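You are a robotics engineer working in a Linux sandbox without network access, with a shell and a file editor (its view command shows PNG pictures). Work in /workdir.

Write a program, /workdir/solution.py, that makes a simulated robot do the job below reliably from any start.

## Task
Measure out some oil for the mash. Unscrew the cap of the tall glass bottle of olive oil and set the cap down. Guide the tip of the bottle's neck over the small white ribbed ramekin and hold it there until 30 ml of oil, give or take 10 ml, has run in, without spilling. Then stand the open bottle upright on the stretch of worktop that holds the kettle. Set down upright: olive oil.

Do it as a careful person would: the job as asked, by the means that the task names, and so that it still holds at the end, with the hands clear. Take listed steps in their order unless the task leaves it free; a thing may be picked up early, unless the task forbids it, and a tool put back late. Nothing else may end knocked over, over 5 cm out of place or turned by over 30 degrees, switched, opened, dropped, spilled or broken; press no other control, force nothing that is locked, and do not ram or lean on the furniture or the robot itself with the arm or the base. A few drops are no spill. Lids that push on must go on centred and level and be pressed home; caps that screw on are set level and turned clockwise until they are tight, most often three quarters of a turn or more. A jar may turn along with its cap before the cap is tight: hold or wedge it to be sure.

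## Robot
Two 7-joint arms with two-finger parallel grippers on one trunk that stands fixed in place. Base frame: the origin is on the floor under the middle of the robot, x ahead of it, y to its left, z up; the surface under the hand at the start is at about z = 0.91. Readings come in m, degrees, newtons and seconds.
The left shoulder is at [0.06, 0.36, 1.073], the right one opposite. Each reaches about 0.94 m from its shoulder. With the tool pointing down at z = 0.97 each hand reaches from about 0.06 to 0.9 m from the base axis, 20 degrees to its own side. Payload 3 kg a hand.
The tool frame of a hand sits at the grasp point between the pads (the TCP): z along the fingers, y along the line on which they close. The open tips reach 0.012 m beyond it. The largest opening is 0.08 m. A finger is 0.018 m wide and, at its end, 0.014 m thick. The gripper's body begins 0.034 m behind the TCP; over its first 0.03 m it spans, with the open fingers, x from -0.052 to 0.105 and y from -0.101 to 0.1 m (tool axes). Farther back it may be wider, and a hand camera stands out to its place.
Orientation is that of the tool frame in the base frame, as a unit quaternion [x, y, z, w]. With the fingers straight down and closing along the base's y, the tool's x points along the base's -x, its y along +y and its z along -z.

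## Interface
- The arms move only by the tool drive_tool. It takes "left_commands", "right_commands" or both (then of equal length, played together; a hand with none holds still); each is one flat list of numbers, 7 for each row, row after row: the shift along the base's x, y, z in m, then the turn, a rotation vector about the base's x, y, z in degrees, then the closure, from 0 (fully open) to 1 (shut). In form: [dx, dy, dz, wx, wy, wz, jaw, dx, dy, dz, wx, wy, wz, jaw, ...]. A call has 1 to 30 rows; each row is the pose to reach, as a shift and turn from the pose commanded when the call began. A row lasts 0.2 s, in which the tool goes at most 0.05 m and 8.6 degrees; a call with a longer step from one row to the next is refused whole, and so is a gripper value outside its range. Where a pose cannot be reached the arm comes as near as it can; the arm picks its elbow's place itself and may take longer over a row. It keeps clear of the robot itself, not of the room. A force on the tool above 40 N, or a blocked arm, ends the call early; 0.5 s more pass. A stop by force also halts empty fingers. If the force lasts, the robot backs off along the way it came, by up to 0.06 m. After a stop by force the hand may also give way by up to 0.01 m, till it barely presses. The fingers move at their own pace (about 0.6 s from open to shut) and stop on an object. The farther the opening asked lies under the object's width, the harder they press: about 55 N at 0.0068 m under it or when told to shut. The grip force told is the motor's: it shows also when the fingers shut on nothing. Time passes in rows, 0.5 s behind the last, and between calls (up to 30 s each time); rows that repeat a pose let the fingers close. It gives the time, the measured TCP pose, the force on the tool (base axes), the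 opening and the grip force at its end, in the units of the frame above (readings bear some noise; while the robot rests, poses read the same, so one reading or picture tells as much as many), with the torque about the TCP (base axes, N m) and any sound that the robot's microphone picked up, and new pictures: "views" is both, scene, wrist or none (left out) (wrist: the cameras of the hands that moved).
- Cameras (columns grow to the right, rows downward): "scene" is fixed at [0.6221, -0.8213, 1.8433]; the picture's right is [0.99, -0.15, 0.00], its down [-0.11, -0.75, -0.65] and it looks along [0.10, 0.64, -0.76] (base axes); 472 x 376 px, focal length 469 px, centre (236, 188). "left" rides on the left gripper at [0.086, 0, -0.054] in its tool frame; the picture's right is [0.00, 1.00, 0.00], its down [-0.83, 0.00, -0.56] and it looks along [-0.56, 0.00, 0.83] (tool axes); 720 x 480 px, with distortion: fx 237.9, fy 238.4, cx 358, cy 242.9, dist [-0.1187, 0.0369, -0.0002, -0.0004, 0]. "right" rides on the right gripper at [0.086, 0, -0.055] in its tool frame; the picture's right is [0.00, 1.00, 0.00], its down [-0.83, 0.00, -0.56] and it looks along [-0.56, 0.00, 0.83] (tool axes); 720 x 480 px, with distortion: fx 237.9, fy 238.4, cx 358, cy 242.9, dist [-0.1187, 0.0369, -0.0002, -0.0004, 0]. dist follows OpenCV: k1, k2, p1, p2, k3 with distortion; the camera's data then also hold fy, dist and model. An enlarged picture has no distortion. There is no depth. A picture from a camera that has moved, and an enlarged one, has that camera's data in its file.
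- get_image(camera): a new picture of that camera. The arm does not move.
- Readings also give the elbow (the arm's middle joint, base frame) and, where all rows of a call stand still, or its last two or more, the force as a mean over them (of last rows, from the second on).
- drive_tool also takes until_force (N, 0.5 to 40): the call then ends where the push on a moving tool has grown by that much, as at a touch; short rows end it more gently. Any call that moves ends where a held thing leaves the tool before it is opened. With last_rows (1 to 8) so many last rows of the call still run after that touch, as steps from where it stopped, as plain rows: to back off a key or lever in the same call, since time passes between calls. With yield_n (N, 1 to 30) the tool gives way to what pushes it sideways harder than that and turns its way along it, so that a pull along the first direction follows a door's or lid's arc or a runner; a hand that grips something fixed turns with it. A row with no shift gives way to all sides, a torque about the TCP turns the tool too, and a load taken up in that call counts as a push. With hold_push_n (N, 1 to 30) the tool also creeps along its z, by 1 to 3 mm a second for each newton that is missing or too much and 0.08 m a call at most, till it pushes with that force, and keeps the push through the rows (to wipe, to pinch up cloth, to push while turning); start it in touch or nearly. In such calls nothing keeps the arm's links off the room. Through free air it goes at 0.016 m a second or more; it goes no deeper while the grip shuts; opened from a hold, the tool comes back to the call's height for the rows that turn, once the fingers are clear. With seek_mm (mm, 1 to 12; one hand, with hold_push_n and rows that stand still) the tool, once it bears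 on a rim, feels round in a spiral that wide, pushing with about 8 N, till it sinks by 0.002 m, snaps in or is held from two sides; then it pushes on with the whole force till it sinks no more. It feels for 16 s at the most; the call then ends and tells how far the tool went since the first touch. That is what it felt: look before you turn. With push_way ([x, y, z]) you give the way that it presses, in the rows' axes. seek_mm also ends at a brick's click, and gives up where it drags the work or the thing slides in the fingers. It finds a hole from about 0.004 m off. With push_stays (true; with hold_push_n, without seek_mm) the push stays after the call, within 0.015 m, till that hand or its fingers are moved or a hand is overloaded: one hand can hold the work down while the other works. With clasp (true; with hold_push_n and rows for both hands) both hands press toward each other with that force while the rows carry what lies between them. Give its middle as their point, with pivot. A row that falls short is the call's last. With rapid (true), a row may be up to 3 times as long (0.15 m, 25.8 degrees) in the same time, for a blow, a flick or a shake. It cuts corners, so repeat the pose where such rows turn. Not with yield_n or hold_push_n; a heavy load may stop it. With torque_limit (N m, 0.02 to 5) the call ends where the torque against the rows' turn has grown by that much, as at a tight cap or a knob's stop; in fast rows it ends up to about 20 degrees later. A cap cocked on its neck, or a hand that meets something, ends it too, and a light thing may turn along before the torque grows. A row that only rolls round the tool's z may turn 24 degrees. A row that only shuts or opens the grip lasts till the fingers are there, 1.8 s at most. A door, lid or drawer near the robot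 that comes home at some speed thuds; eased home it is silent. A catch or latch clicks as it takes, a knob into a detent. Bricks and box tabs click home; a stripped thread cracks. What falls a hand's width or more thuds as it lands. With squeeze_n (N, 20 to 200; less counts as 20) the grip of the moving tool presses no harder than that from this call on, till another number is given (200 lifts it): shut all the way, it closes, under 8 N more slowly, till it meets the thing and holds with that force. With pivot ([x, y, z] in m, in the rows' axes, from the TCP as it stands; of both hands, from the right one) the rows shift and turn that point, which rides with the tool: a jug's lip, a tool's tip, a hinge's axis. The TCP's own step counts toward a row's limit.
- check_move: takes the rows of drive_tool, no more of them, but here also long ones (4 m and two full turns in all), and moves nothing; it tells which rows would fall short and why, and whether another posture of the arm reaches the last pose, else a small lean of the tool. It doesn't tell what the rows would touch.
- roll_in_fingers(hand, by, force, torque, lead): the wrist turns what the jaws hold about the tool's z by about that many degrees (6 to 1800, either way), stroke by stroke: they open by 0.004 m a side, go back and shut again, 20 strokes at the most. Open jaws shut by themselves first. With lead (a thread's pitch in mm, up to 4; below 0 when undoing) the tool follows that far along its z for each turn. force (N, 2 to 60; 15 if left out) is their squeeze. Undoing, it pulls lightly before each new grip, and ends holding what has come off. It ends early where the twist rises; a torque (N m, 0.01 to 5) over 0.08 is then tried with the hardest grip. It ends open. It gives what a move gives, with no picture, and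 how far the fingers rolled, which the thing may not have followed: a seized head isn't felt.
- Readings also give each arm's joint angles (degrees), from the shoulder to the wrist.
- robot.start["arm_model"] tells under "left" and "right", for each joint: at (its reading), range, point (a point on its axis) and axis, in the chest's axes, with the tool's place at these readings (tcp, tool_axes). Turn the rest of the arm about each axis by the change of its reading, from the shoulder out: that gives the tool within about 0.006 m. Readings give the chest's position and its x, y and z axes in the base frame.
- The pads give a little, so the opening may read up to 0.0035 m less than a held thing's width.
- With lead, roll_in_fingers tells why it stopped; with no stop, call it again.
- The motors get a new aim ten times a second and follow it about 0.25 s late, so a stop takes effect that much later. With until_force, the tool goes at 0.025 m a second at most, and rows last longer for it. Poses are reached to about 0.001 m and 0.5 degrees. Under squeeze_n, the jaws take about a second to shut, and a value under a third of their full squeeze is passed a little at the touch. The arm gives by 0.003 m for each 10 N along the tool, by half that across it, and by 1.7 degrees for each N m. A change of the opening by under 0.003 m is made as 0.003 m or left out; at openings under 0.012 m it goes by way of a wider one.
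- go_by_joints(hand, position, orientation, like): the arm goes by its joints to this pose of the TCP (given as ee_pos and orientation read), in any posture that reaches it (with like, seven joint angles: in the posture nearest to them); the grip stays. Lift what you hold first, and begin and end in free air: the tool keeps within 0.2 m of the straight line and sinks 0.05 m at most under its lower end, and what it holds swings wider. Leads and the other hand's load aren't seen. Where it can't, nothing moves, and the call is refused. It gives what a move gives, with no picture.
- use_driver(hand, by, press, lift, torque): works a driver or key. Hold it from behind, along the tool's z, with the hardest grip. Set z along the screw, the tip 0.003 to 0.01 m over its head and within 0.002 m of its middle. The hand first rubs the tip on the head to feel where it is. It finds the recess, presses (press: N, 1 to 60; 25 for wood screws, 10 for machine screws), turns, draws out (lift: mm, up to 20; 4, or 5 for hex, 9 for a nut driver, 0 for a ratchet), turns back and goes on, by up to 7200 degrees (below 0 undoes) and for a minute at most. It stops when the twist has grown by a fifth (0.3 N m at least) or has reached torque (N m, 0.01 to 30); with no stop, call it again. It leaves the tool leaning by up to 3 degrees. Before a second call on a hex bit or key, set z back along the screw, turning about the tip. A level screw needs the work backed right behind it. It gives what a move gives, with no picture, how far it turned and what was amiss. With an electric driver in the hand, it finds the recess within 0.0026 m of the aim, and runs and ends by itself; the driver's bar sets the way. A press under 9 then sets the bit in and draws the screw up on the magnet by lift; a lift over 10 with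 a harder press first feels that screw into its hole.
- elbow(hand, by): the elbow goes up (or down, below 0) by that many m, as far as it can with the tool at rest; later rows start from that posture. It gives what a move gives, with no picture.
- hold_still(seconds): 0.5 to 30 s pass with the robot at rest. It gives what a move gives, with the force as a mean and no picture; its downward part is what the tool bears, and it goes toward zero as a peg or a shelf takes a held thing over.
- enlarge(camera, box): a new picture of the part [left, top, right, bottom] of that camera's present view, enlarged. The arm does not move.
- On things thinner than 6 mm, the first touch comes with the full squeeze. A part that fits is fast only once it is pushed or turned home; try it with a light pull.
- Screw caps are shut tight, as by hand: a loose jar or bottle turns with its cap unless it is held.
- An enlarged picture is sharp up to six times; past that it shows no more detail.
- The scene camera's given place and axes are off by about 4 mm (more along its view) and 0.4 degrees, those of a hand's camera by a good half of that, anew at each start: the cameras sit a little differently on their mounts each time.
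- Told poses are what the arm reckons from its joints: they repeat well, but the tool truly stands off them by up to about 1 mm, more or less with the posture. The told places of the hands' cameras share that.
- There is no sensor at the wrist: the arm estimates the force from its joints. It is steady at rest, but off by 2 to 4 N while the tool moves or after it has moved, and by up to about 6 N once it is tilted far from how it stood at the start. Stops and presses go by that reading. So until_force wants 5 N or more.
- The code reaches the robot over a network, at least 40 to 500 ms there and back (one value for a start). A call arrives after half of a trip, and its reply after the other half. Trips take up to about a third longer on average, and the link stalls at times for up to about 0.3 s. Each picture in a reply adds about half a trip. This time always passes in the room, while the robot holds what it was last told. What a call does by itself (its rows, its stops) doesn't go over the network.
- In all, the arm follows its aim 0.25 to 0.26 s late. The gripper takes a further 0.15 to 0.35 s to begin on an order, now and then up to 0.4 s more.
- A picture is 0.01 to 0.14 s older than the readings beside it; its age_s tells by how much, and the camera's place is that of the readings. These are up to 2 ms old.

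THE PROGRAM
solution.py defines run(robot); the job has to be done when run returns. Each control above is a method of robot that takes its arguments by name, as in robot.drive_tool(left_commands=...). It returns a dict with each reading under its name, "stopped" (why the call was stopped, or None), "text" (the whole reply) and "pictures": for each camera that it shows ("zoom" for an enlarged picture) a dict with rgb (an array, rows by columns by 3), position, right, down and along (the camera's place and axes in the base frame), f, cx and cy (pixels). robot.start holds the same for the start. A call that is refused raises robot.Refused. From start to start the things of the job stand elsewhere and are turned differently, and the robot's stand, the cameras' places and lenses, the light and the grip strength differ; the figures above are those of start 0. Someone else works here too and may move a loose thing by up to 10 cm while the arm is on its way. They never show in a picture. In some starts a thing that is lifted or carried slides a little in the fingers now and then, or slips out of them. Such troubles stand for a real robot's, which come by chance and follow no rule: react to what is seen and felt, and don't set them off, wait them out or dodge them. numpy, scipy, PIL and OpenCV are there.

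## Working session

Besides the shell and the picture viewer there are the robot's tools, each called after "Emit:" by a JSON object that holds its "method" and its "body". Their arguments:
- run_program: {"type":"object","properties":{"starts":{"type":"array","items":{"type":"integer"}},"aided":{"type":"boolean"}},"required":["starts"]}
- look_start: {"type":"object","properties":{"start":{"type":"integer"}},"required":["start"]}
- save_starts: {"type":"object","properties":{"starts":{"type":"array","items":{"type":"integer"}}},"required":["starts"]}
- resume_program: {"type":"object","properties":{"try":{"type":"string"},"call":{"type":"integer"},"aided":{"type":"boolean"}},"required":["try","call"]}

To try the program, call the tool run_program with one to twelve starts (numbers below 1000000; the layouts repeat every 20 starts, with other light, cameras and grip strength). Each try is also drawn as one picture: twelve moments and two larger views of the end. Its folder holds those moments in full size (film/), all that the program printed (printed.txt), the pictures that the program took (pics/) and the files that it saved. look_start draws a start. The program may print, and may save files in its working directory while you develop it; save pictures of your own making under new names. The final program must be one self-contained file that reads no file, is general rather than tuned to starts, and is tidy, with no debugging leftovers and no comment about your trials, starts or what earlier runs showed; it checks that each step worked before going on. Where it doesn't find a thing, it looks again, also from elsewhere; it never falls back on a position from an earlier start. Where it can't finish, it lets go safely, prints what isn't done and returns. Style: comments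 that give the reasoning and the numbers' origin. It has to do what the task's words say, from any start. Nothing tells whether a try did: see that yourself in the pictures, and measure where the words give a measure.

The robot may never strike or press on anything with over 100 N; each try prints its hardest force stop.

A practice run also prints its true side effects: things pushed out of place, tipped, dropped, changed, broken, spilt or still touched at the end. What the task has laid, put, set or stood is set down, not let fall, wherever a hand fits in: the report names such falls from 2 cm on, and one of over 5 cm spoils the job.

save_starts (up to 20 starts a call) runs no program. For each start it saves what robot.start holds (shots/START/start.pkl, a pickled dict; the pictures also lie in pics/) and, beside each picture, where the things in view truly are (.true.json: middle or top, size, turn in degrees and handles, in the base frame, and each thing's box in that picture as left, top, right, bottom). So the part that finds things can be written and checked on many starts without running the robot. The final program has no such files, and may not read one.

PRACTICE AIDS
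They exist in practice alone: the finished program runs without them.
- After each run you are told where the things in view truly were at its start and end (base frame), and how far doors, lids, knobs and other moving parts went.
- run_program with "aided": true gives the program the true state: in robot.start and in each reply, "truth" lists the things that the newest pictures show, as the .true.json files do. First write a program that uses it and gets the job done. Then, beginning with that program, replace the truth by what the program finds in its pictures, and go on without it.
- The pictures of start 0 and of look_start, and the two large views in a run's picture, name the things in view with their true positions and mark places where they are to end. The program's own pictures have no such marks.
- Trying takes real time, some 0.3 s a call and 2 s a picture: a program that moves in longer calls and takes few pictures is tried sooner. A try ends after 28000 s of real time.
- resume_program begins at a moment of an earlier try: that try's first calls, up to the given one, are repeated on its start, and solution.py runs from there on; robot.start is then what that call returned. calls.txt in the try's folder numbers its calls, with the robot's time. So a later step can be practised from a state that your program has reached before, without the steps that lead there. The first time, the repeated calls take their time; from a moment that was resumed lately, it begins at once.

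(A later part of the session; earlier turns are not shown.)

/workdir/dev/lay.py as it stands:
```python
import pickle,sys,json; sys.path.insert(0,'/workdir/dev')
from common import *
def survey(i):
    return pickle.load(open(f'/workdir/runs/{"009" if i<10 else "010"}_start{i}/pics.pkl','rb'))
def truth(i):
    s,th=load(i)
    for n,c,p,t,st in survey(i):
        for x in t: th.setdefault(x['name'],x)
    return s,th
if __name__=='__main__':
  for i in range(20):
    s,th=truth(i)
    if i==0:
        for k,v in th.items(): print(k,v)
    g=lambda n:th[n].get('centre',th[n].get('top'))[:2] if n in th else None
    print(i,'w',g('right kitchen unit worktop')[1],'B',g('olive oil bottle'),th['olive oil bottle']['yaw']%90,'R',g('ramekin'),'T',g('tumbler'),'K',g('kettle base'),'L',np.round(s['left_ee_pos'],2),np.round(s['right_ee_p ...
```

```bash
cd /workdir; cat dev/src/30_world.py dev/src/40_vision.py
```

```text
# =================================================================================================
# The kitchen
# =================================================================================================

# Fixed furniture as boxes (x0, y0, z0, x1, y1, z1).  x and y count from the front right corner of
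# the kettle's worktop, z from its surface.
FURNITURE = np.array([
    (0.0, 0.0, -1.0, 1.0, 2.0, -0.008),         # worktop: its height is sure, so it needs less margin
    (-0.02, -0.7, -1.0, 1.0, 2.0, -0.05),       # door knobs under it, fridge beside it
    (0.608, -1.0, -1.0, 1.0, 2.0, 2.0),         # back wall
    (-1.0, -1.0, -1.0, 1.0, -0.45, 2.0),        # side wall with its shelf
    (0.29, 0.0, 0.555, 1.0, 2.0, 2.0),          # wall cupboard
    (0.24, 0.0, 0.62, 1.0, 2.0, 0.72),          # its knobs
    (0.09, -0.7, -1.0, 1.0, -0.105, 0.215),     # microwave
    (0.32, 0.68, 0.0, 1.0, 1.02, 0.38),         # tap
    (0.1, 1.15, 0.0, 1.0, 2.0, 0.35),           # kitchenware beyond the sink
    (0.365, 0.417, 0.0, 0.46, 0.483, 0.033),    # sponge
    (0.48, 0.41, 0.0, 0.56, 0.49, 0.227),       # dish soap
])
STRETCH = np.array([0.608, 0.518])              # the kettle's worktop, from that corner to the sink
# The kettle, from the middle of its base: handle, spout and the switch lever that must stay untouched.
KETTLE_RADIUS, KETTLE_HEIGHT = 0.09, 0.24
KETTLE_PARTS = np.array([(-0.02, -0.145, 0.0, 0.02, 0.0, 0.23), (-0.025, 0.0, 0.15, 0.025, 0.1, 0.225),
                         (-0.125, -0.08, 0.0, -0.07, -0.03, 0.055)])
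TRUNK = np.array([(-0.3, -0.5, 0.0, 0.2, 0.5, 0.7)])   # in the base frame


@dataclass(frozen=True)
class World:
    """Where things stand (x, y), or None for what is in a hand or not there."""
    corner: np.ndarray
    kettle: np.ndarray
    tumbler: np.ndarray = None
    ramekin: np.ndarray = None
    bottle: np.ndarray = None
    yaw: float = 0.0                # of the normal of the bottle's front label
    cap: np.ndarray = None          # once it lies on the worktop

    def boxes(self):
        return np.concatenate([FURNITURE + np.tile(at_height(self.corner, 0), 2),
                               KETTLE_PARTS + np.tile(at_height(self.kettle, 0), 2), TRUNK])

    def posts(self):
        """Upright cylinders on the worktop: (x, y, radius, height)."""
        things = [(self.kettle, KETTLE_RADIUS, KETTLE_HEIGHT), (self.cap, CAP_RADIUS, 0.02),
                  (self.tumbler, TUMBLER_RADIUS, TUMBLER_HEIGHT),
                  (self.ramekin, RAMEKIN_RADIUS, RAMEKIN_HEIGHT),
                  (self.bottle, 0.04, 0.225), (self.bottle, CAP_RADIUS, CAP_TOP)]
        return np.array([(*xy, radius, height) for xy, radius, height in things if xy is not None])

    def distance(self, points, worktop=True):
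        """From each point to the nearest surface; below zero inside a thing."""
        x, y, z = np.moveaxis(points, -1, 0).astype(np.float32)
        least = np.full(x.shape, 1.0, np.float32)

        def outside(*beyond):
            apart = np.sqrt(sum(np.maximum(b, 0) ** 2 for b in beyond))
            return apart + np.minimum(np.maximum.reduce(beyond), 0)

        for x0, y0, z0, x1, y1, z1 in self.boxes()[0 if worktop else 1:].tolist():
            least = np.minimum(least, outside(np.maximum(x0 - x, x - x1), np.maximum(y0 - y, y - y1),
                                              np.maximum(z0 - z, z - z1)))
        for px, py, radius, height in self.posts().tolist():
            least = np.minimum(least, outside(np.hypot(x - px, y - py) - radius, z - TOP - height))
        return least

    def gap(self, balls, radii, worktop=True):
        return (self.distance(balls, worktop) - radii).min(-1)

    def inside_stretch(self, xy):
        """How far a place lies inside the borders of the kettle's worktop."""
        return np.minimum(xy - self.corner, self.corner + STRETCH - xy).min(-1)


# =================================================================================================
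# Seeing.  Each thing is found by trying a model of it at many places and asking the pictures.
# =================================================================================================

class View:
    """One picture with its camera.  Colours are kept as logarithms, so contrasts ignore exposure."""

    def __init__(self, picture):
        self.origin = np.array(picture["position"])
        self.axes = np.array([picture["right"], picture["down"], picture["along"]])
        self.focal = np.array([picture["f"], picture.get("fy") or picture["f"]])
        self.centre = np.array([picture["cx"], picture["cy"]])
        self.distortion = picture.get("dist")
        self.rgb = picture["rgb"].astype(np.float32)
        self.size = np.array(self.rgb.shape[1::-1])
        self.log = np.log(cv2.GaussianBlur(self.rgb, (0, 0), 0.7) + 8)   # +8 calms the grain in the dark
        self.light = self.log.mean(2)

    def project(self, points):
        local = (points - self.origin) @ self.axes.T
        flat = local[..., :2] / np.maximum(local[..., 2:], 1e-3)
        if self.distortion is not None:     # the tangential terms stay under half a pixel
            square = np.minimum((flat ** 2).sum(-1, keepdims=True), 9)
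            flat = flat * (1 + self.distortion[0] * square + self.distortion[1] * square ** 2)
        return flat * self.focal + self.centre

    def sample(self, image, points):
        """The image's values where the points show, NaN outside the picture."""
        pixels = self.project(points).astype(np.float32).reshape(-1, points.shape[-2], 2)
        parts = [cv2.remap(image, pixels[i:i + 30000], None, cv2.INTER_LINEAR,
                           borderMode=cv2.BORDER_CONSTANT, borderValue=(np.nan,) * 3)
                 for i in range(0, len(pixels), 30000)]
        return np.concatenate(parts).reshape(points.shape[:-1] + image.shape[2:])

    def pixels_per_metre(self, point):
        return self.focal[0] / max((point - self.origin) @ self.axes[2], 0.02)

    def blurred(self, image, point, metres):
        """The image smoothed over that length at the distance of the point."""
        return cv2.GaussianBlur(image, (0, 0), max(0.3, metres * self.pixels_per_metre(point)))


def circle(radius, height, count=32):
    return heading(np.linspace(0, 2 * np.pi, count, endpoint=False)) * radius + UP * height


def grid(low, high, step):
    return np.stack(np.meshgrid(*[np.arange(a, b + step / 2, step) for a, b in zip(low, high)]),
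                    -1).reshape(-1, len(low))


def best_place(score, low, high, step):
    """The place in a rectangle that scores highest, to a quarter of the step, and its score."""
    for _ in range(2):
        places = grid(low, high, step)
        scores = score(places)
        best = places[scores.argmax()]
        low, high, step = best - step, best + step, step / 4
    return best, scores.max()


def contrast(difference, limit):
    """Mean of differences, each cut off, so that a few bright spots cannot stand in for a shape."""
    return np.clip(np.nan_to_num(difference), -limit, limit).mean(-1) / limit


def find_corner(view):
    """The front right corner of the worktop, where its speckle ends, and how sharply it ends."""
    xs, ys = np.arange(0.3, 0.8, 0.002), np.arange(-0.7, 0.05, 0.002)
    light = view.sample(view.light, at_height(np.stack(np.meshgrid(xs, ys, indexing="ij"), -1), 0))

    def edge(lines):
        """The line with a step in brightness all along it and more speckle after it than before."""
        whole = np.isfinite(lines).mean(1) > 0.5
        lines = np.where(whole[:, None], lines, 0)
        # Straight edges do not vary along a line and those of things are rare on it: speckle remains.
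        rough = np.log(np.nanmedian(np.abs(np.exp(lines[:, 3:]) - np.exp(lines[:, :-3])), 1) + 0.3)
        rough[~whole] = np.nan
        span = 12
        scores = np.nan_to_num([(rough[i:i + span].mean() - rough[i - span:i].mean())
                                * np.sqrt(np.nanmedian(np.abs(lines[i + 1] - lines[i - 1])))
                                for i in range(span, len(lines) - span)])
        return span + scores.argmax(), scores.max()

    i, front_rise = edge(light[:, ys > -0.25])
    j, end_rise = edge(light[i:].T)
    return np.array([xs[i], ys[j]]), min(front_rise, end_rise)


def find_kettle(views, low, high):
    """A cream body between a black base and a black lid."""
    front = heading(rad(np.linspace(120, 240, 9)))
    base, lid = front * 0.085 + UP * 0.017, circle(0.04, 0.225, 9)
    foot, shoulder = front * 0.078 + UP * 0.06, front * 0.064 + UP * 0.185
    around = front * 0.115

    def score(places):
        total = 0
        for view in views:
            light = [view.sample(view.blurred(view.light, at_height(low, 0), 0.003),
                                 at_height(places, 0)[:, None] + part)
                     for part in (base, foot, lid, shoulder, around)]
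            total += (contrast(light[1] - light[0], 1.5) + contrast(light[3] - light[2], 1.5)
                      + contrast(light[4] - light[0], 1.0)) / 3
        return total / len(views)
    return best_place(score, low, high, 0.008)


def find_rim(views, low, high, radius, height, width, limit):
    """A level ring that is brighter (limit > 0) or darker (limit < 0) than both its sides."""
    def score(places):
        total = 0
        for view in views:
            light = view.blurred(view.light, at_height((low + high) / 2, height), width / 6)
            inner, rim, outer = (view.sample(light, at_height(places, 0)[:, None] + circle(r, height))
                                 for r in (radius - width, radius, radius + width))
            total += (contrast((rim - inner) * np.sign(limit), abs(limit))
                      + contrast((rim - outer) * np.sign(limit), abs(limit))) / 2
        return total / len(views)
    return best_place(score, low, high, width / 2)


def find_ramekin(views, low, high):
    return find_rim(views, low, high, RAMEKIN_RADIUS - 0.003, RAMEKIN_HEIGHT, 0.007, 0.25)


def find_tumbler(views, low, high):
    return find_rim(views, low, high, TUMBLER_RADIUS - 0.001, TUMBLER_HEIGHT, 0.005, -0.25)


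def goldness(view):
    """1 on the cap's deep gold, 0 on everything paler (floor, wood) or yellower (sponge)."""
    red, green, blue = np.moveaxis(view.log - np.median(view.log, (0, 1)) + np.median(view.light), 2, 0)
    return np.clip((red - blue - 0.55) / 0.3, 0, 1) * np.clip((red - green - 0.08) / 0.08, 0, 1)


def find_cap(view, low, high, top):
    """The cap with its top at that height: gold inside the outline of its cylinder, and not around it."""
    gold = goldness(view)

    def score(places):
        middle = at_height(places, top - 0.01)
        sight = middle - view.origin
        sight /= np.linalg.norm(sight, axis=1, keepdims=True)
        across = np.cross(sight, UP + [1e-3, 0, 0])
        across /= np.linalg.norm(across, axis=1, keepdims=True)
        ring = circle(1, 0, 24)
        outward = ring[:, :1] * across[:, None] + ring[:, 1:2] * np.cross(sight, across)[:, None]
        level = outward * [1, 1, 0]
        edge = (middle[:, None] + CAP_RADIUS * level / (np.linalg.norm(level, axis=2, keepdims=True) + 1e-9)
                + 0.01 * UP * np.sign(outward[..., 2:]))
        inside = [view.sample(gold, edge - depth * outward) for depth in (0.0015, 0.006)]
        outside = [view.sample(gold, edge + depth * outward) for depth in (0.0015, 0.006)]
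        return contrast(sum(inside) - sum(outside), 2)
    return best_place(score, low, high, 0.004)


# Patches of the bottle's labels: (side: +1 front, -1 back, half width, from, to, white or green).
LABELS = [(1, 0.0255, 0.094, 0.169, "white"), (1, 0.0255, 0.034, 0.094, "green"),
          (-1, 0.022, 0.038, 0.147, "white")]


def label_evidence(view, feet, axes, reach):
    """How well the labels' borders show for bottles with these feet and axes (front, side, up).

    `reach` is how far to either side of a border the picture is read.  Gives a score of up to 1
    for each pose and the weight that it deserves, which is small when a label is seen edge-on.
    """
    middle = feet.mean(0)
    channels = {"white": view.blurred(view.log[..., 0], middle, reach / 4),     # the glass takes out red
                "green": view.blurred(view.log[..., 1] - view.log[..., 0], middle, reach / 4)}
    sight = view.origin - (feet + 0.1 * axes[..., 2])
    facing = (sight * axes[..., 0]).sum(-1) - np.array([[1], [-1]]) * BOTTLE_HALF
    facing /= np.linalg.norm(sight, axis=-1)
    scores = np.zeros(len(feet))
    for side, half, bottom, top, colour in LABELS:
        seen = side * facing[(1 - side) // 2] > 0.05
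        if not seen.any():
            continue
        steps = np.linspace(0.12, 0.88, 6)
        borders = [(np.full(6, s * half), bottom + steps * (top - bottom), s, 0) for s in (-1, 1)]
        borders += [((2 * steps - 1) * half, np.full(6, h), 0, s) for h, s in ((bottom, -1), (top, 1))]
        parts = []
        for across, height, out_across, out_up in borders:
            inside, outside = (view.sample(channels[colour], feet[seen, None] + np.stack(
                [np.full(6, side * BOTTLE_HALF), across + d * out_across, height + 1.5 * d * out_up], -1)
                @ np.swapaxes(axes[seen], 1, 2)) for d in (-reach, reach))
            parts.append(contrast(inside - outside, 0.5))
        # Any edge in the room can pass for one border; only a label has all four.
        scores[seen] += (np.mean(parts, 0) + np.min(parts, 0)) / 2 * (0.55 if side > 0 else 0.9)
    return scores, np.clip(np.maximum(facing[0], -facing[1]) / 0.35, 0, 1)


# The bottle's cross-sections: (height, half the length of a flat, radius of the corners).
OUTLINE = np.array([(h, 0.019, 0.012) for h in np.arange(0.015, 0.2, 0.012)]
                   + [(0.212, 0.012, 0.014), (0.222, 0.006, 0.0145)]
                   + [(h, 0.0, 0.0135) for h in np.arange(0.24, 0.272, 0.006)])


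def outline_evidence(view, feet, axes, reach, sections=OUTLINE):
    """How well the glass's outline shows, up to 1: it darkens what is behind it, red and blue most."""
    height, flat, radius = sections.T
    eye = np.einsum("nij,ni->nj", axes, view.origin - feet)[:, :2]      # in the bottle's own axes
    sight = -eye / np.linalg.norm(eye, axis=1, keepdims=True)
    channel = view.blurred(view.light + 2 * (view.light - view.log[..., 1]), feet.mean(0), reach / 4)
    sides = []
    for sign in (-1, 1):
        outward = sign * sight[:, None, ::-1] * [1, -1]
        for _ in range(2):      # the line of sight touches the corner that stands out furthest
            corner = np.sign(outward) * flat[:, None]
            tangent = corner + outward * radius[:, None] - eye[:, None]
            outward = sign * tangent[..., ::-1] * [1, -1] / np.linalg.norm(tangent, axis=2, keepdims=True)
        inside, outside = (view.sample(channel, feet[:, None] + np.dstack(
            [corner + outward * (radius[:, None] + d), np.tile(height, (len(feet), 1))])
            @ np.swapaxes(axes, 1, 2)) for d in (-reach, reach))
        sides.append(contrast(outside - inside, 0.25))
    return (np.mean(sides, 0) + np.min(sides, 0)) / 2


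def upright(yaw):
    return np.stack([heading(yaw), heading(yaw + np.pi / 2), np.broadcast_to(UP, yaw.shape + (3,))], -1)


def find_bottle(views, low, high, step):
    """The standing bottle by its labels: place, yaw and score."""
    def score(poses, reach):
        feet, axes = at_height(poses, 0), upright(poses[:, 2])
        return sum(np.prod(label_evidence(view, feet, axes, reach), 0) for view in views)

    def around(places, yaws):
        return np.column_stack([np.repeat(places, len(yaws), 0), np.tile(yaws, len(places))])

    poses = around(grid(low, high, step), rad(np.arange(0, 360, 10)))
    poses = poses[np.argsort(-score(poses, 0.003))]
    # Follow up the best of each quarter turn: half of the front label can pass for the back label.
    leads = np.concatenate([poses[poses[:, 2] // (np.pi / 2) == k][:3] for k in range(4)])
    nudges = around(grid([-0.003] * 2, [0.003] * 2, 0.001), rad(np.arange(-8, 9, 1.0)))
    poses = (leads[:, None] + nudges).reshape(-1, 3)
    scores = score(poses, 0.0015)
    # The score is flat over a millimetre or two, so take the middle of its top.
    best = poses[scores.argmax()]
    offsets = np.column_stack([poses[:, :2] - best[:2], wrap(poses[:, 2] - best[2])])
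    near_top = (scores > scores.max() - 0.04) & (np.abs(offsets) < [0.006, 0.006, 0.3]).all(1)
    best = best + offsets[near_top].mean(0)
    return best[:2], best[2], scores.max()
```

```bash
cd /workdir; cat dev/src/50_plan.py; cat dev/study.py | head -80
```

```text
# =================================================================================================
# Planning.  Many candidates are drawn, played through on the model, and the roomiest is taken.
# =================================================================================================

@dataclass(frozen=True)
class Hold:
    """A grip on the upright bottle with a level hand: how high, and how far short of its axis."""
    height: float
    short: float
    width: float

    def pose(self, xy, azimuth):
        return at_height(xy, self.height) - self.short * heading(azimuth), tool_axes(azimuth)

    def foot(self, position, axes):
        return position + axes @ [-self.height, 0, self.short]

    @property
    def balls(self):
        # The lowest ball reaches below the foot, which allows for a slide in the fingers.
        body = [(h, 0.038) for h in (0.005, 0.04, 0.075, 0.11, 0.14, 0.17, 0.2)]
        return np.array([(h - self.height, 0, self.short, r)
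                         for h, r in body + [(0.245, 0.018), (0.275, 0.018)]])


# By the flats at the centre of mass, where the weight twists the pads least; 11 mm stay before the palm.
BODY = Hold(0.12, 0.008, 2 * BOTTLE_HALF)
# By the round neck, which can be reached from any side and above the low things around the bottle.
NECK = Hold(0.253, 0.003, 0.027)
HELD_CAP = np.array([(0, 0, 0.002, 0.018)])
DOWNWARD = tool_axes(0.0, np.pi / 2, np.pi)
# Ways to carry: (lift, bend to the side).  The last one clears the ramekin's rim and is a last resort.
DETOURS = [(CARRY_LIFT, bend) for bend in (0, 0.07, -0.07, 0.14, -0.14)] + [(0.1, 0)]
SWEEP = rad([10, 20, 30, 40, 50, 60, 70, 80, 90, 97, 104])      # tilts that a pour passes through


def backed_off(pose, distance=BACK_OFF):
    position, axes = pose
    return position - distance * axes[..., 2], axes


def carry_corners(start, goal, height, bend):
    """Up to the TCP's carrying height, to the goal by way of a point to the side, and no further."""
    first, last = at_height(start[0], height), at_height(goal[0], height)
    side = np.cross(UP, last - first)
    side /= np.linalg.norm(side, axis=-1, keepdims=True) + 1e-9
    half_turned = Rotation.from_rotvec(turn_between(start[1], goal[1]) / 2).as_matrix() @ start[1]
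    return [(first, start[1]), ((first + last) / 2 + bend * side, half_turned), (last, goal[1])]


def through(start, corners, step=0.03, turn=rad(8)):
    return [pose for a, b in zip([start] + corners, corners) for pose in straight(a, b, step, turn)]


def pour_pose(ramekin, azimuth, roll, tip=(BOTTLE_HEIGHT - BODY.height, 0, BODY.short)):
    """The tool pose at a roll of the wrist; `tip` is the bottle's mouth in the tool frame.

    Up to 60 degrees, where no oil runs yet, the bottle turns on the spot.  From there on the mouth
    stays over the ramekin.  The hand sinks as the foot of the bottle swings up.
    """
    aimed = tool_axes(azimuth, 0, np.sign(roll) * np.maximum(np.abs(roll), rad(60)))
    spot = ramekin - (aimed @ np.add(tip, [STREAM_THROW, 0, 0]))[..., :2]
    sunk = np.clip(np.abs(roll) / rad(40) - 1, 0, 1)
    height = BODY.height + CARRY_LIFT + sunk * (POUR_HEIGHT - BODY.height - CARRY_LIFT)
    return at_height(spot, height), tool_axes(azimuth, 0, roll)


@dataclass
class Pour:
    """How the bottle gets from a grip to the ramekin, and the arm's postures on that way."""
    azimuth: float
    side: int
    detour: tuple
    trail: np.ndarray
    worth: float


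class Planner:
    def __init__(self, start):
        self.arms = {hand: Arm(start, hand) for hand in OTHER}
        self.random = np.random.default_rng(0)

    # ---- Judging postures ----

    def hull(self, hand, q, held=None):
        """Centres and radii of all balls of an arm and its load over one or many postures."""
        arm, q = self.arms[hand], np.atleast_2d(q)
        balls, radii = arm.balls(q), arm.RADII
        if held is not None:
            balls = np.concatenate([balls, place(held, *arm.pose(q))], 1)
            radii = np.concatenate([radii, held[:, 3]])
        balls, radii = balls.reshape(-1, 3), np.tile(radii, len(q))
        keep = np.unique(np.round(np.column_stack([balls / 0.02, radii * 1000])), axis=0, return_index=True)[1]
        return balls[keep], radii[keep]

    def room(self, hand, q, world, held=None, other=None):
        """The least gap in a posture: to the kitchen, to the arm itself, to the other arm's hull and
        to the joints' ends, where 14 degrees count as 20 mm."""
        arm = self.arms[hand]
        balls, radii = arm.balls(q), arm.RADII
        gaps = [world.gap(balls, radii), (arm.room_in_joints(q) - rad(6)) * 0.02 / rad(8),
                gap_between(balls[..., arm.HAND, :], radii[arm.HAND],
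                            balls[..., arm.FAR_FROM_HAND, :], radii[arm.FAR_FROM_HAND])]
        if held is not None:
            load = place(held, *arm.pose(q))
            gaps += [world.gap(load, held[:, 3], worktop=False),
                     gap_between(load, held[:, 3], balls[..., arm.BEHIND_HAND, :], radii[arm.BEHIND_HAND])]
            balls, radii = np.concatenate([balls, load], -2), np.concatenate([radii, held[:, 3]])
        if other is not None:
            # The controller keeps its own distance between the arms and would bend the way to do so.
            gaps.append(gap_between(balls, radii, *other) - 0.012)
        return np.minimum.reduce(gaps)

    def play(self, hand, q, poses, world, held=None, other=None):
        """Postures along straight tool motion and the least room on it (below zero if it fails)."""
        trail, good = self.arms[hand].follow(q, poses)
        return trail, np.where(good, self.room(hand, trail, world, held, other).min(0), -1)

    def postures(self, hand, pose, near):
        """One posture for each pose, from seeds scattered around `near`, and which are true ones."""
        arm, count = self.arms[hand], len(pose[0])
        scatter = self.random.uniform(0.2, 1.6, (count, 1)) * self.random.normal(size=(count, 7))
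        return arm.solve(*pose, np.clip(near + scatter, arm.low, arm.high))

    @staticmethod
    def worth(room, effort=0.0):
        """Room counts up to 30 mm; beyond that the smaller motion (in radians) decides."""
        return np.where(room >= ENOUGH_ROOM, np.minimum(room, 0.03) - 0.002 * effort, -np.inf)

    @staticmethod
    def best_few(q, worth, count):
        """Indices of the best postures, leaving out those that are almost the same."""
        chosen = []
        for i in np.argsort(-worth):
            if np.isfinite(worth[i]) and len(chosen) < count and all(
                    np.abs(q[i] - q[j]).max() > rad(20) for j in chosen):
                chosen.append(i)
        return np.array(chosen, int)

    # ---- Gripping and carrying the bottle ----

    def grips(self, hand, hold, xy, azimuth, world, near):
        """Postures that grip a bottle at these places from these sides, and the room on the way in."""
        pose = hold.pose(xy, azimuth)
        q, reached = self.postures(hand, pose, near)
        way_out = [pose] + straight(pose, backed_off(pose))
        room = np.minimum(self.room(hand, q, world, hold.balls), self.play(hand, q, way_out, world)[1])
        return q, np.where(reached, room, -1)

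    def carries(self, hand, q, hold, goal, then, world):
        """The best of the DETOURS for each posture and goal, with the poses `then` played behind it.

        Gives the worth, the detour's index and the last posture.
        """
        start = self.arms[hand].pose(q)
        best, choice, last = np.full(len(q), -np.inf), np.zeros(len(q), int), q.copy()
        for index, (lift, bend) in enumerate(DETOURS):
            corners = carry_corners(start, goal, hold.height + lift, bend)
            trail, room = self.play(hand, q, through(start, corners + then), world, hold.balls)
            length = sum(np.linalg.norm(b[0] - a[0], axis=-1) for a, b in zip(corners, corners[1:]))
            length = length + 0.1 * np.linalg.norm(turn_between(start[1], goal[1]), axis=-1)
            worth = self.worth(room, 10 * length + 100 * (lift - CARRY_LIFT))
            better = worth > best
            best[better], choice[better], last[better] = worth[better], index, trail[-1, better]
        return best, choice, last

    def pours(self, hand, q, world):
        """The best Pour, or None, from each of some postures that grip the bottle's body."""
        azimuth, side = (a.ravel() for a in np.meshgrid(rad(np.arange(0, 360, 12)), (-1, 1)))
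        sweep = [pour_pose(world.ramekin, azimuth, side * tilt) for tilt in (1e-6, *SWEEP)]
        hand_room = np.min([np.minimum(world.gap(place(HAND_BALLS, *pose), HAND_BALLS[:, 3]),
                                       world.gap(place(BODY.balls, *pose), BODY.balls[:, 3], worktop=False))
                            for pose in sweep], 0)
        facing = self.arms[hand].pose(q)[1][:, :, 2] @ heading(azimuth).T
        grip, option = np.nonzero((hand_room >= ENOUGH_ROOM) & (facing > np.cos(rad(110))))
        plans = [None] * len(q)
        if not len(grip):
            return plans
        stand, *tilted = [(position[option], axes[option]) for position, axes in sweep]
        worth, detour, _ = self.carries(hand, q[grip], BODY, stand, [stand] + tilted, world)
        # Better to tilt the bottle where it has the worktop under it and can be stood afterwards.
        worth -= 0.1 * np.clip(0.06 - world.inside_stretch(stand[0][:, :2]), 0, 0.08)
        for i in np.unique(grip[np.isfinite(worth)]):
            k = np.where(grip == i, worth, -np.inf).argmax()
            start, (lift, bend) = self.arms[hand].pose(q[i]), DETOURS[detour[k]]
            turning = [(position[k], axes[k]) for position, axes in [stand] + tilted]
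            way = through(start, carry_corners(start, turning[0], BODY.height + lift, bend) + turning)
            plans[i] = Pour(azimuth[option[k]], side[option[k]], (lift, bend),
                            self.arms[hand].follow(q[i], way)[0], worth[k])
        return plans

    def set_down(self, hand, q, hold, xy, azimuth, world):
        """Of these places and sides, the one where the held bottle is best stood and let go.

        Gives (worth, place, azimuth, detour) for each posture in q.
        """
        goal = hold.pose(xy, azimuth)
        worth, detour, last = self.carries(hand, q, hold, goal, [goal], world)
        way_out = self.play(hand, last, straight(goal, backed_off(goal)), world)[1]
        return np.where(way_out >= ENOUGH_ROOM, worth, -np.inf), detour

    def free_places(self, world, count, radius):
        """Random places well inside the kettle's worktop with that much free around them."""
        xy = world.corner + self.random.uniform(0.06, STRETCH - [0.25, 0.06], (40 * count, 2))
        return xy[world.distance(at_height(xy, 0.01), worktop=False) > radius][:count]

    # ---- The helping hand ----

    def unscrewing(self, hand, xy, world, other, near):
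        """A posture with the fingers down around the cap and room for the wrist's strokes, or None.

        roll_in_fingers strokes through half a turn, so joint 7 gets the middle of its range.
        """
        arm, count = self.arms[hand], 40
        pose = np.tile(at_height(xy, CAP_GRIP_HEIGHT), (count, 1)), np.tile(DOWNWARD, (count, 1, 1))
        q, reached = self.postures(hand, pose, near)
        q[:, 6] = (arm.low[6] + arm.high[6]) / 2
        low = arm.pose(q)
        raised, good = arm.follow(q, straight(low, backed_off(low, 0.045)))
        strokes = np.array([q, raised[-1]])[:, None] + np.outer(rad(np.arange(-105, 106, 35)), np.eye(7)[6])[:, None]
        room = self.room(hand, strokes, world, None, other).min((0, 1))
        worth = self.worth(np.where(reached & good, room, -1), np.abs(q - near)[:, :6].sum(1))
        return q[worth.argmax()] if np.isfinite(worth.max()) else None

    def cap_place(self, hand, world, other, sweep, near):
        """A posture above a free place for the cap, out of the way that the pour sweeps, or None."""
        arm = self.arms[hand]
        xy = self.free_places(world, 400, 0.06)
        xy = xy[gap_between(at_height(xy, 0.01)[:, None], np.array([CAP_RADIUS]), *sweep) > 0.03]
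        if not len(xy):
            return None
        pose = at_height(xy, 0.07), tool_axes(self.random.uniform(-1.6, 1.6, len(xy)), np.pi / 2, np.pi)
        q, reached = self.postures(hand, pose, near)
        # Down to where the finger tips are as near to the worktop as the model lets them come.
        room = self.play(hand, q, [pose] + straight(pose, (at_height(xy, 0.035), pose[1])), world, None, other)[1]
        worth = self.worth(np.where(reached, room, -1), np.abs(q - near).sum(1))
        return q[worth.argmax()] if np.isfinite(worth.max()) else None

    def viewpoint(self, hand, points, world, other, screen, near, distances, elevations, sides=(-np.pi, np.pi)):
        """A posture from which the hand's camera sees the points, or None.

        The camera looks at their middle from within the ranges of distance, elevation and azimuth,
        with nothing of the kitchen or of the hull `screen` in between.
        """
        count, middle = 6000, points.mean(0)
        azimuth, elevation = (self.random.uniform(*limits, count) for limits in (sides, elevations))
        sight = tool_axes(azimuth, elevation)[..., 2]
        camera = middle - sight * self.random.uniform(*distances, (count, 1))
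        axes = tool_axes(self.random.normal(0, 1.2, count), self.random.uniform(0.3, 1.9, count),
                         np.pi * self.random.integers(2, size=count) + self.random.normal(0, 0.4, count))
        local = (points - camera[:, None]) @ axes @ CAMERA_AXES.T
        flat = local[..., :2] / np.maximum(local[..., 2:], 1e-6)
        # The upper middle of the picture: the fingers and the palm fill its lower third.
        framed = ((np.abs(flat[..., 0]) < 0.8) & (flat[..., 1] > -0.8) & (flat[..., 1] < 0.22)).all(1)
        camera, axes = camera[framed], axes[framed]
        lines = (points + np.linspace(0.2, 1, 12)[:, None, None, None] * (camera[:, None] - points))
        lines = np.moveaxis(lines, 0, 1).reshape(len(camera), -1, 3)
        none = np.zeros(lines.shape[1])
        clear = (world.gap(lines, none) > 0) & (gap_between(lines, none, *screen) > 0)
        camera, axes = camera[clear][:400], axes[clear][:400]
        if not len(camera):
            return None
        q, reached = self.postures(hand, (camera - axes @ CAMERA_PLACE, axes), near)
        room = self.room(hand, q, world, None, other) - 0.01      # this hand stays for long: more room
        worth = self.worth(np.where(reached, room, -1), np.abs(q - near).sum(1))
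        return q[worth.argmax()] if np.isfinite(worth.max()) else None

    def watching(self, holder, pour, world, near):
        """A posture for the other hand that sees the bottle's neck and into the ramekin, or None."""
        arm = self.arms[holder]
        tilted = pour.trail[np.abs(arm.pose(pour.trail)[1][:, 2, 0]) < np.cos(rad(72))]
        position, axes = arm.pose(tilted[[0, -1]])
        neck = position + axes @ [BOTTLE_HEIGHT - BODY.height, 0, BODY.short]
        points = np.concatenate([at_height(world.ramekin, 0) + circle(RAMEKIN_RADIUS, RAMEKIN_HEIGHT + 0.01, 6), neck])
        # From ahead of the mouth or from its side, so that the neck does not cover the oil.
        facing = np.arctan2(-axes[0, 1, 0], -axes[0, 0, 0])
        return self.viewpoint(OTHER[holder], points, world, self.hull(holder, pour.trail, BODY.balls),
                              self.hull(holder, tilted, BODY.balls[:-2]), near, (0.22, 0.36),
                              rad([42, 56]), facing + rad([-115, 115]))

    # ---- Free moves ----

    def route(self, hand, start, goal, world, held, other):
        """Postures that lead from start to goal on straight lines in joint space, or None.

        Two trees of random postures grow from the ends until a clear line joins them.
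        """
        arm = self.arms[hand]
        ends = np.array([start, goal])
        end_room = self.room(hand, ends, world, held, other)

        def clear(a, b, margin):
            count = 2 + int(np.abs(b - a).max() / rad(3.5))
            good = np.ones(len(a), bool)
            for share in np.array_split(self.random.permutation(np.linspace(0, 1, count)), 1 + count // 8):
                q = a[good] + share[:, None, None] * (b - a)[good]
                # Near its ends the way cannot be roomier than they are.
                apart = np.linalg.norm(q[..., None, :] - ends, axis=-1)
                needed = np.minimum(margin, (end_room - 0.003 + 0.025 * apart).min(-1))
                room = self.room(hand, q, world, held, other)
                good[good] = (room >= np.minimum(needed, (arm.room_in_joints(q) - rad(7)) * 0.02 / rad(8))).all(0)
                good &= np.minimum(arm.room_in_joints(a), arm.room_in_joints(b)) > -rad(9)
                if not good.any():
                    break
            return good

        if clear(ends[:1], ends[1:], 0.04)[0]:
            return [goal]
        trees = [[[start]], [[goal]]]       # each node as the list of postures that leads to it
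        for margin in [0.04] * 3 + [0.03] * 3 + [0.02] * 6:
            for tree, far in zip(trees, ends[::-1]):
                parents = [tree[int(u ** 2 * len(tree))] for u in self.random.random(120)]
                a = np.array([way[-1] for way in parents])
                b = (a + self.random.uniform(0, 0.6, (120, 1)) * (far - a)
                     + self.random.uniform(0.1, 0.7, (120, 1)) * self.random.normal(size=a.shape))
                b = np.clip(b, arm.low + rad(20), arm.high - rad(20))
                tree += [way + [q] for way, q, good in zip(parents, b, clear(a, b, margin)) if good]
            ways = [trees[0][i] + trees[1][j][::-1] for i, j in set(zip(
                *(self.random.integers(len(tree), size=1500) for tree in trees)))]
            ways.sort(key=lambda way: np.linalg.norm(np.diff(way, axis=0), axis=1).sum() + 0.3 * len(way))
            for way in ways[:150]:
                lines = np.array(way)
                if clear(lines[:-1], lines[1:], margin).all():
                    return way[1:]
        return None
import sys,time; sys.path.insert(0,'/workdir/dev')
from lay import *; from sol import *
np.set_printoptions(suppress=True,precision=3,linewidth=200)
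rng=np.random.default_rng(0)
S,_=truth(0); ARMS={h:Arm(S,h) for h in OTHER}
TUM=[(.658,-.2),(.745,-.2),(.518,-.2),(.686,-.147),(.608,-.2),(.66,-.2),(.601,-.2),(.56,-.2),(.575,-.2),(.606,-.2),(.534,-.2),(.753,-.2),(.529,-.2),(.692,-.239),(.729,-.2),(.62,-.2),(.736,-.2),(.689,-.144),(.744,-.2),(.534,-.2)]
def known(i):
    s,th=truth(i); yw=th['right kitchen unit worktop']['top'][1]; g=lambda n:np.array(th[n]['centre'][:2])
    return World(np.array([.478,yw-.261]),np.array([.898,yw-.073]),np.array(TUM[i])+[0,yw],g('ramekin'),g('olive oil bottle'),rad(th['olive oil bottle']['yaw']-90))
def random_world(seed):
    r=np.random.default_rng(seed); yw=r.choice([-.099,-.149,-.199])
    while 1:
        k=np.array([.898,yw-.073]); t=np.array([r.uniform(.52,.76),yw-r.choice([.2,.2,.2,.15,.24])])
        b=np.array([r.uniform(.52,.81),yw+r.uniform(-.15,.24)]); m=np.array([r.uniform(.53,.78),yw+r.uniform(-.08,.23)])
        w=World(np.array([.478,yw-.261]),k,t)
        if .11<np.linalg.norm(b-m)<.32 and w.distance(at_height(b,.05),False)>.055 and w.distance(at_height(m,.03),False)>.06:
            return replace(w,ramekin=m,bottle=b,yaw=r.uniform(0,6.28))
def room(arm,q,w,other=None,held=False):
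    b=arm.balls(q)
    g=np.minimum(w.gap(b,arm.RADII),(arm.room_in_joints(q)-rad(6))*.02/rad(8))
    g=np.minimum(g,gap_between(b[...,arm.HAND,:],arm.RADII[arm.HAND],b[...,arm.FAR_FROM_HAND,:],arm.RADII[arm.FAR_FROM_HAND]))
    if other is not None: g=np.minimum(g,gap_between(b,arm.RADII,other,arm.RADII)-.01)
    if held:
        h=place(HELD_BALLS,*arm.pose(q))
        g=np.minimum(g,w.gap(h,HELD_BALLS[:,3],False))
        g=np.minimum(g,gap_between(h,HELD_BALLS[:,3],b[...,22:,:],arm.RADII[22:]))
    return g
def grasps(hand,w):
    arm=ARMS[hand]; az=np.repeat(w.yaw+np.arange(4)*np.pi/2,100); R=tool_axes(az); p=at_height(w.bottle,GRIP_HEIGHT)-GRIP_SHORT*R[...,2]
    q,ok=arm.solve(p,R,rng.uniform(arm.low,arm.high,(len(az),7))); q,p,R,az=q[ok],p[ok],R[ok],az[ok]
    if not len(q): return q,az,az
    w0=replace(w,bottle=None)
    tr,ok=arm.follow(q,straight((p,R),(p-BACK_OFF*R[...,2],R)))
    g=np.minimum(room(arm,q,w0,held=True),room(arm,tr,w0).min(0)); g[~ok]=-1
    k=[]
    for i in np.argsort(-g):
        if g[i]>.008 and all(np.abs(q[i]-q[j]).max()>rad(20) for j in k): k.append(i)
    return q[k],az[k],g[k]
def pour_pose(ram,az,roll):
    R=tool_axes(az,0,roll); p=ram-(R@[BOTTLE_HEIGHT-GRIP_HEIGHT+.008,0,GRIP_SHORT])[...,:2]
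    return at_height(p,POUR_HEIGHT+np.maximum(0,np.cos(roll))*.04),R
def pours(hand,q0,w,detour=False):
    arm=ARMS[hand]; w=replace(w,bottle=None)
    az,sg=[a.ravel() for a in np.meshgrid(rad(np.arange(0,360,15)),[-1,1])]
    def sweep(az,sg):
        stand=pour_pose(w.ramekin,az,sg*rad(60))[0]; stand[...,2]=TOP+GRIP_HEIGHT+CARRY_LIFT
        return [(stand,tool_axes(az,0,sg*rad(t))) for t in range(0,60,10)]+[pour_pose(w.ramekin,az,sg*rad(t)) for t in (60,70,80,90,97,104)]
    g=np.min([np.minimum(w.gap(place(HAND_BALLS,*P),HAND_BALLS[:,3]),w.gap(place(HELD_BALLS,*P),HELD_BALLS[:,3],False)) for P in sweep(az,sg)],0)
    az,sg=az[g>.008],sg[g>.008]
    i,j=[a.ravel() for a in np.meshgrid(np.arange(len(q0)),np.arange(len(az)))]
    q,az,sg=q0[i],az[j],sg[j]
    if not len(q): return -1,None
    p,R=arm.pose(q); k=np.linalg.norm(turn_between(R,tool_axes(az)),axis=-1)<rad(130); q,az,sg,p,R=q[k],az[k],sg[k],p[k],R[k]
    if not len(q): return -1,None
    sw=sweep(az,sg); up=(p+UP*CARRY_LIFT,R); best=(-1,None)
    for off in ([0,.08,-.08,.15,-.15] if detour else [0]):
        d=sw[0][0]-up[0]; n=np.cross(UP,d); n/=np.linalg.norm(n,axis=-1,keepdims=True)
        mid=(up[0]+d/2+n*off,Rotation.from_rotvec(turn_between(R,sw[0][1])/2).as_matrix()@R)
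        tr,ok=arm.follow(q,straight((p,R),up)+straight(up,mid,.03,rad(8))+straight(mid,sw[0],.03,rad(8))+sw)
        g=room(arm,tr,w,held=True).min(0); g[~ok]=-1; b=g.argmax()
        if g[b]>best[0]: best=g[b],(int(np.degrees(wrap(az[b]))),sg[b],off,np.degrees(tr[-1,b]).round(),(g>.012).sum())
    return best
def unscrews(hand,qh,w):
    arm=ARMS[OTHER[hand]]; w0=replace(w,bottle=None)
    p=at_height(w.bottle,.284); R=tool_axes(0.,np.pi/2,np.pi)
    q,ok=arm.solve(p,R,rng.uniform(arm.low,arm.high,(60,7))); q=q[ok]
    if not len(q) or not len(qh): return -1
    q=np.repeat(q[None],5,0); q[:,:,6]=rad(np.linspace(-150,30,5))[:,None]
    g=room(arm,q,w0).min(0); q=q[:,g>0]; g=g[g>0]
    if not len(g): return -1
    o=gap_between(arm.balls(q)[:,:,None],arm.RADII,ARMS[hand].balls(qh),arm.RADII).min(0)-.01
    return np.minimum(o,g[:,None]).max()
if __name__=='__main__':
  for n,w in [(i,known(i)) for i in range(20)]+[(100+i,random_world(i)) for i in range(20)]:
    t=time.time(); print(n,w.bottle,round(np.degrees(w.yaw)%90),w.ramekin)
    for h in OTHER:
        q,az,g=grasps(h,w)
        for a in np.unique(az):
            k=az==a; pr=pours(h,q[k],w,True)
            print('   ',h,int(np.degrees(wrap(a))),'n',k.sum(),'g %.3f'%g[k].max(),'uns %.3f'%unscrews(h,q[k],w),'pour %.3f'%pr[0],pr[1] if pr[0]>.005 else '')
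```

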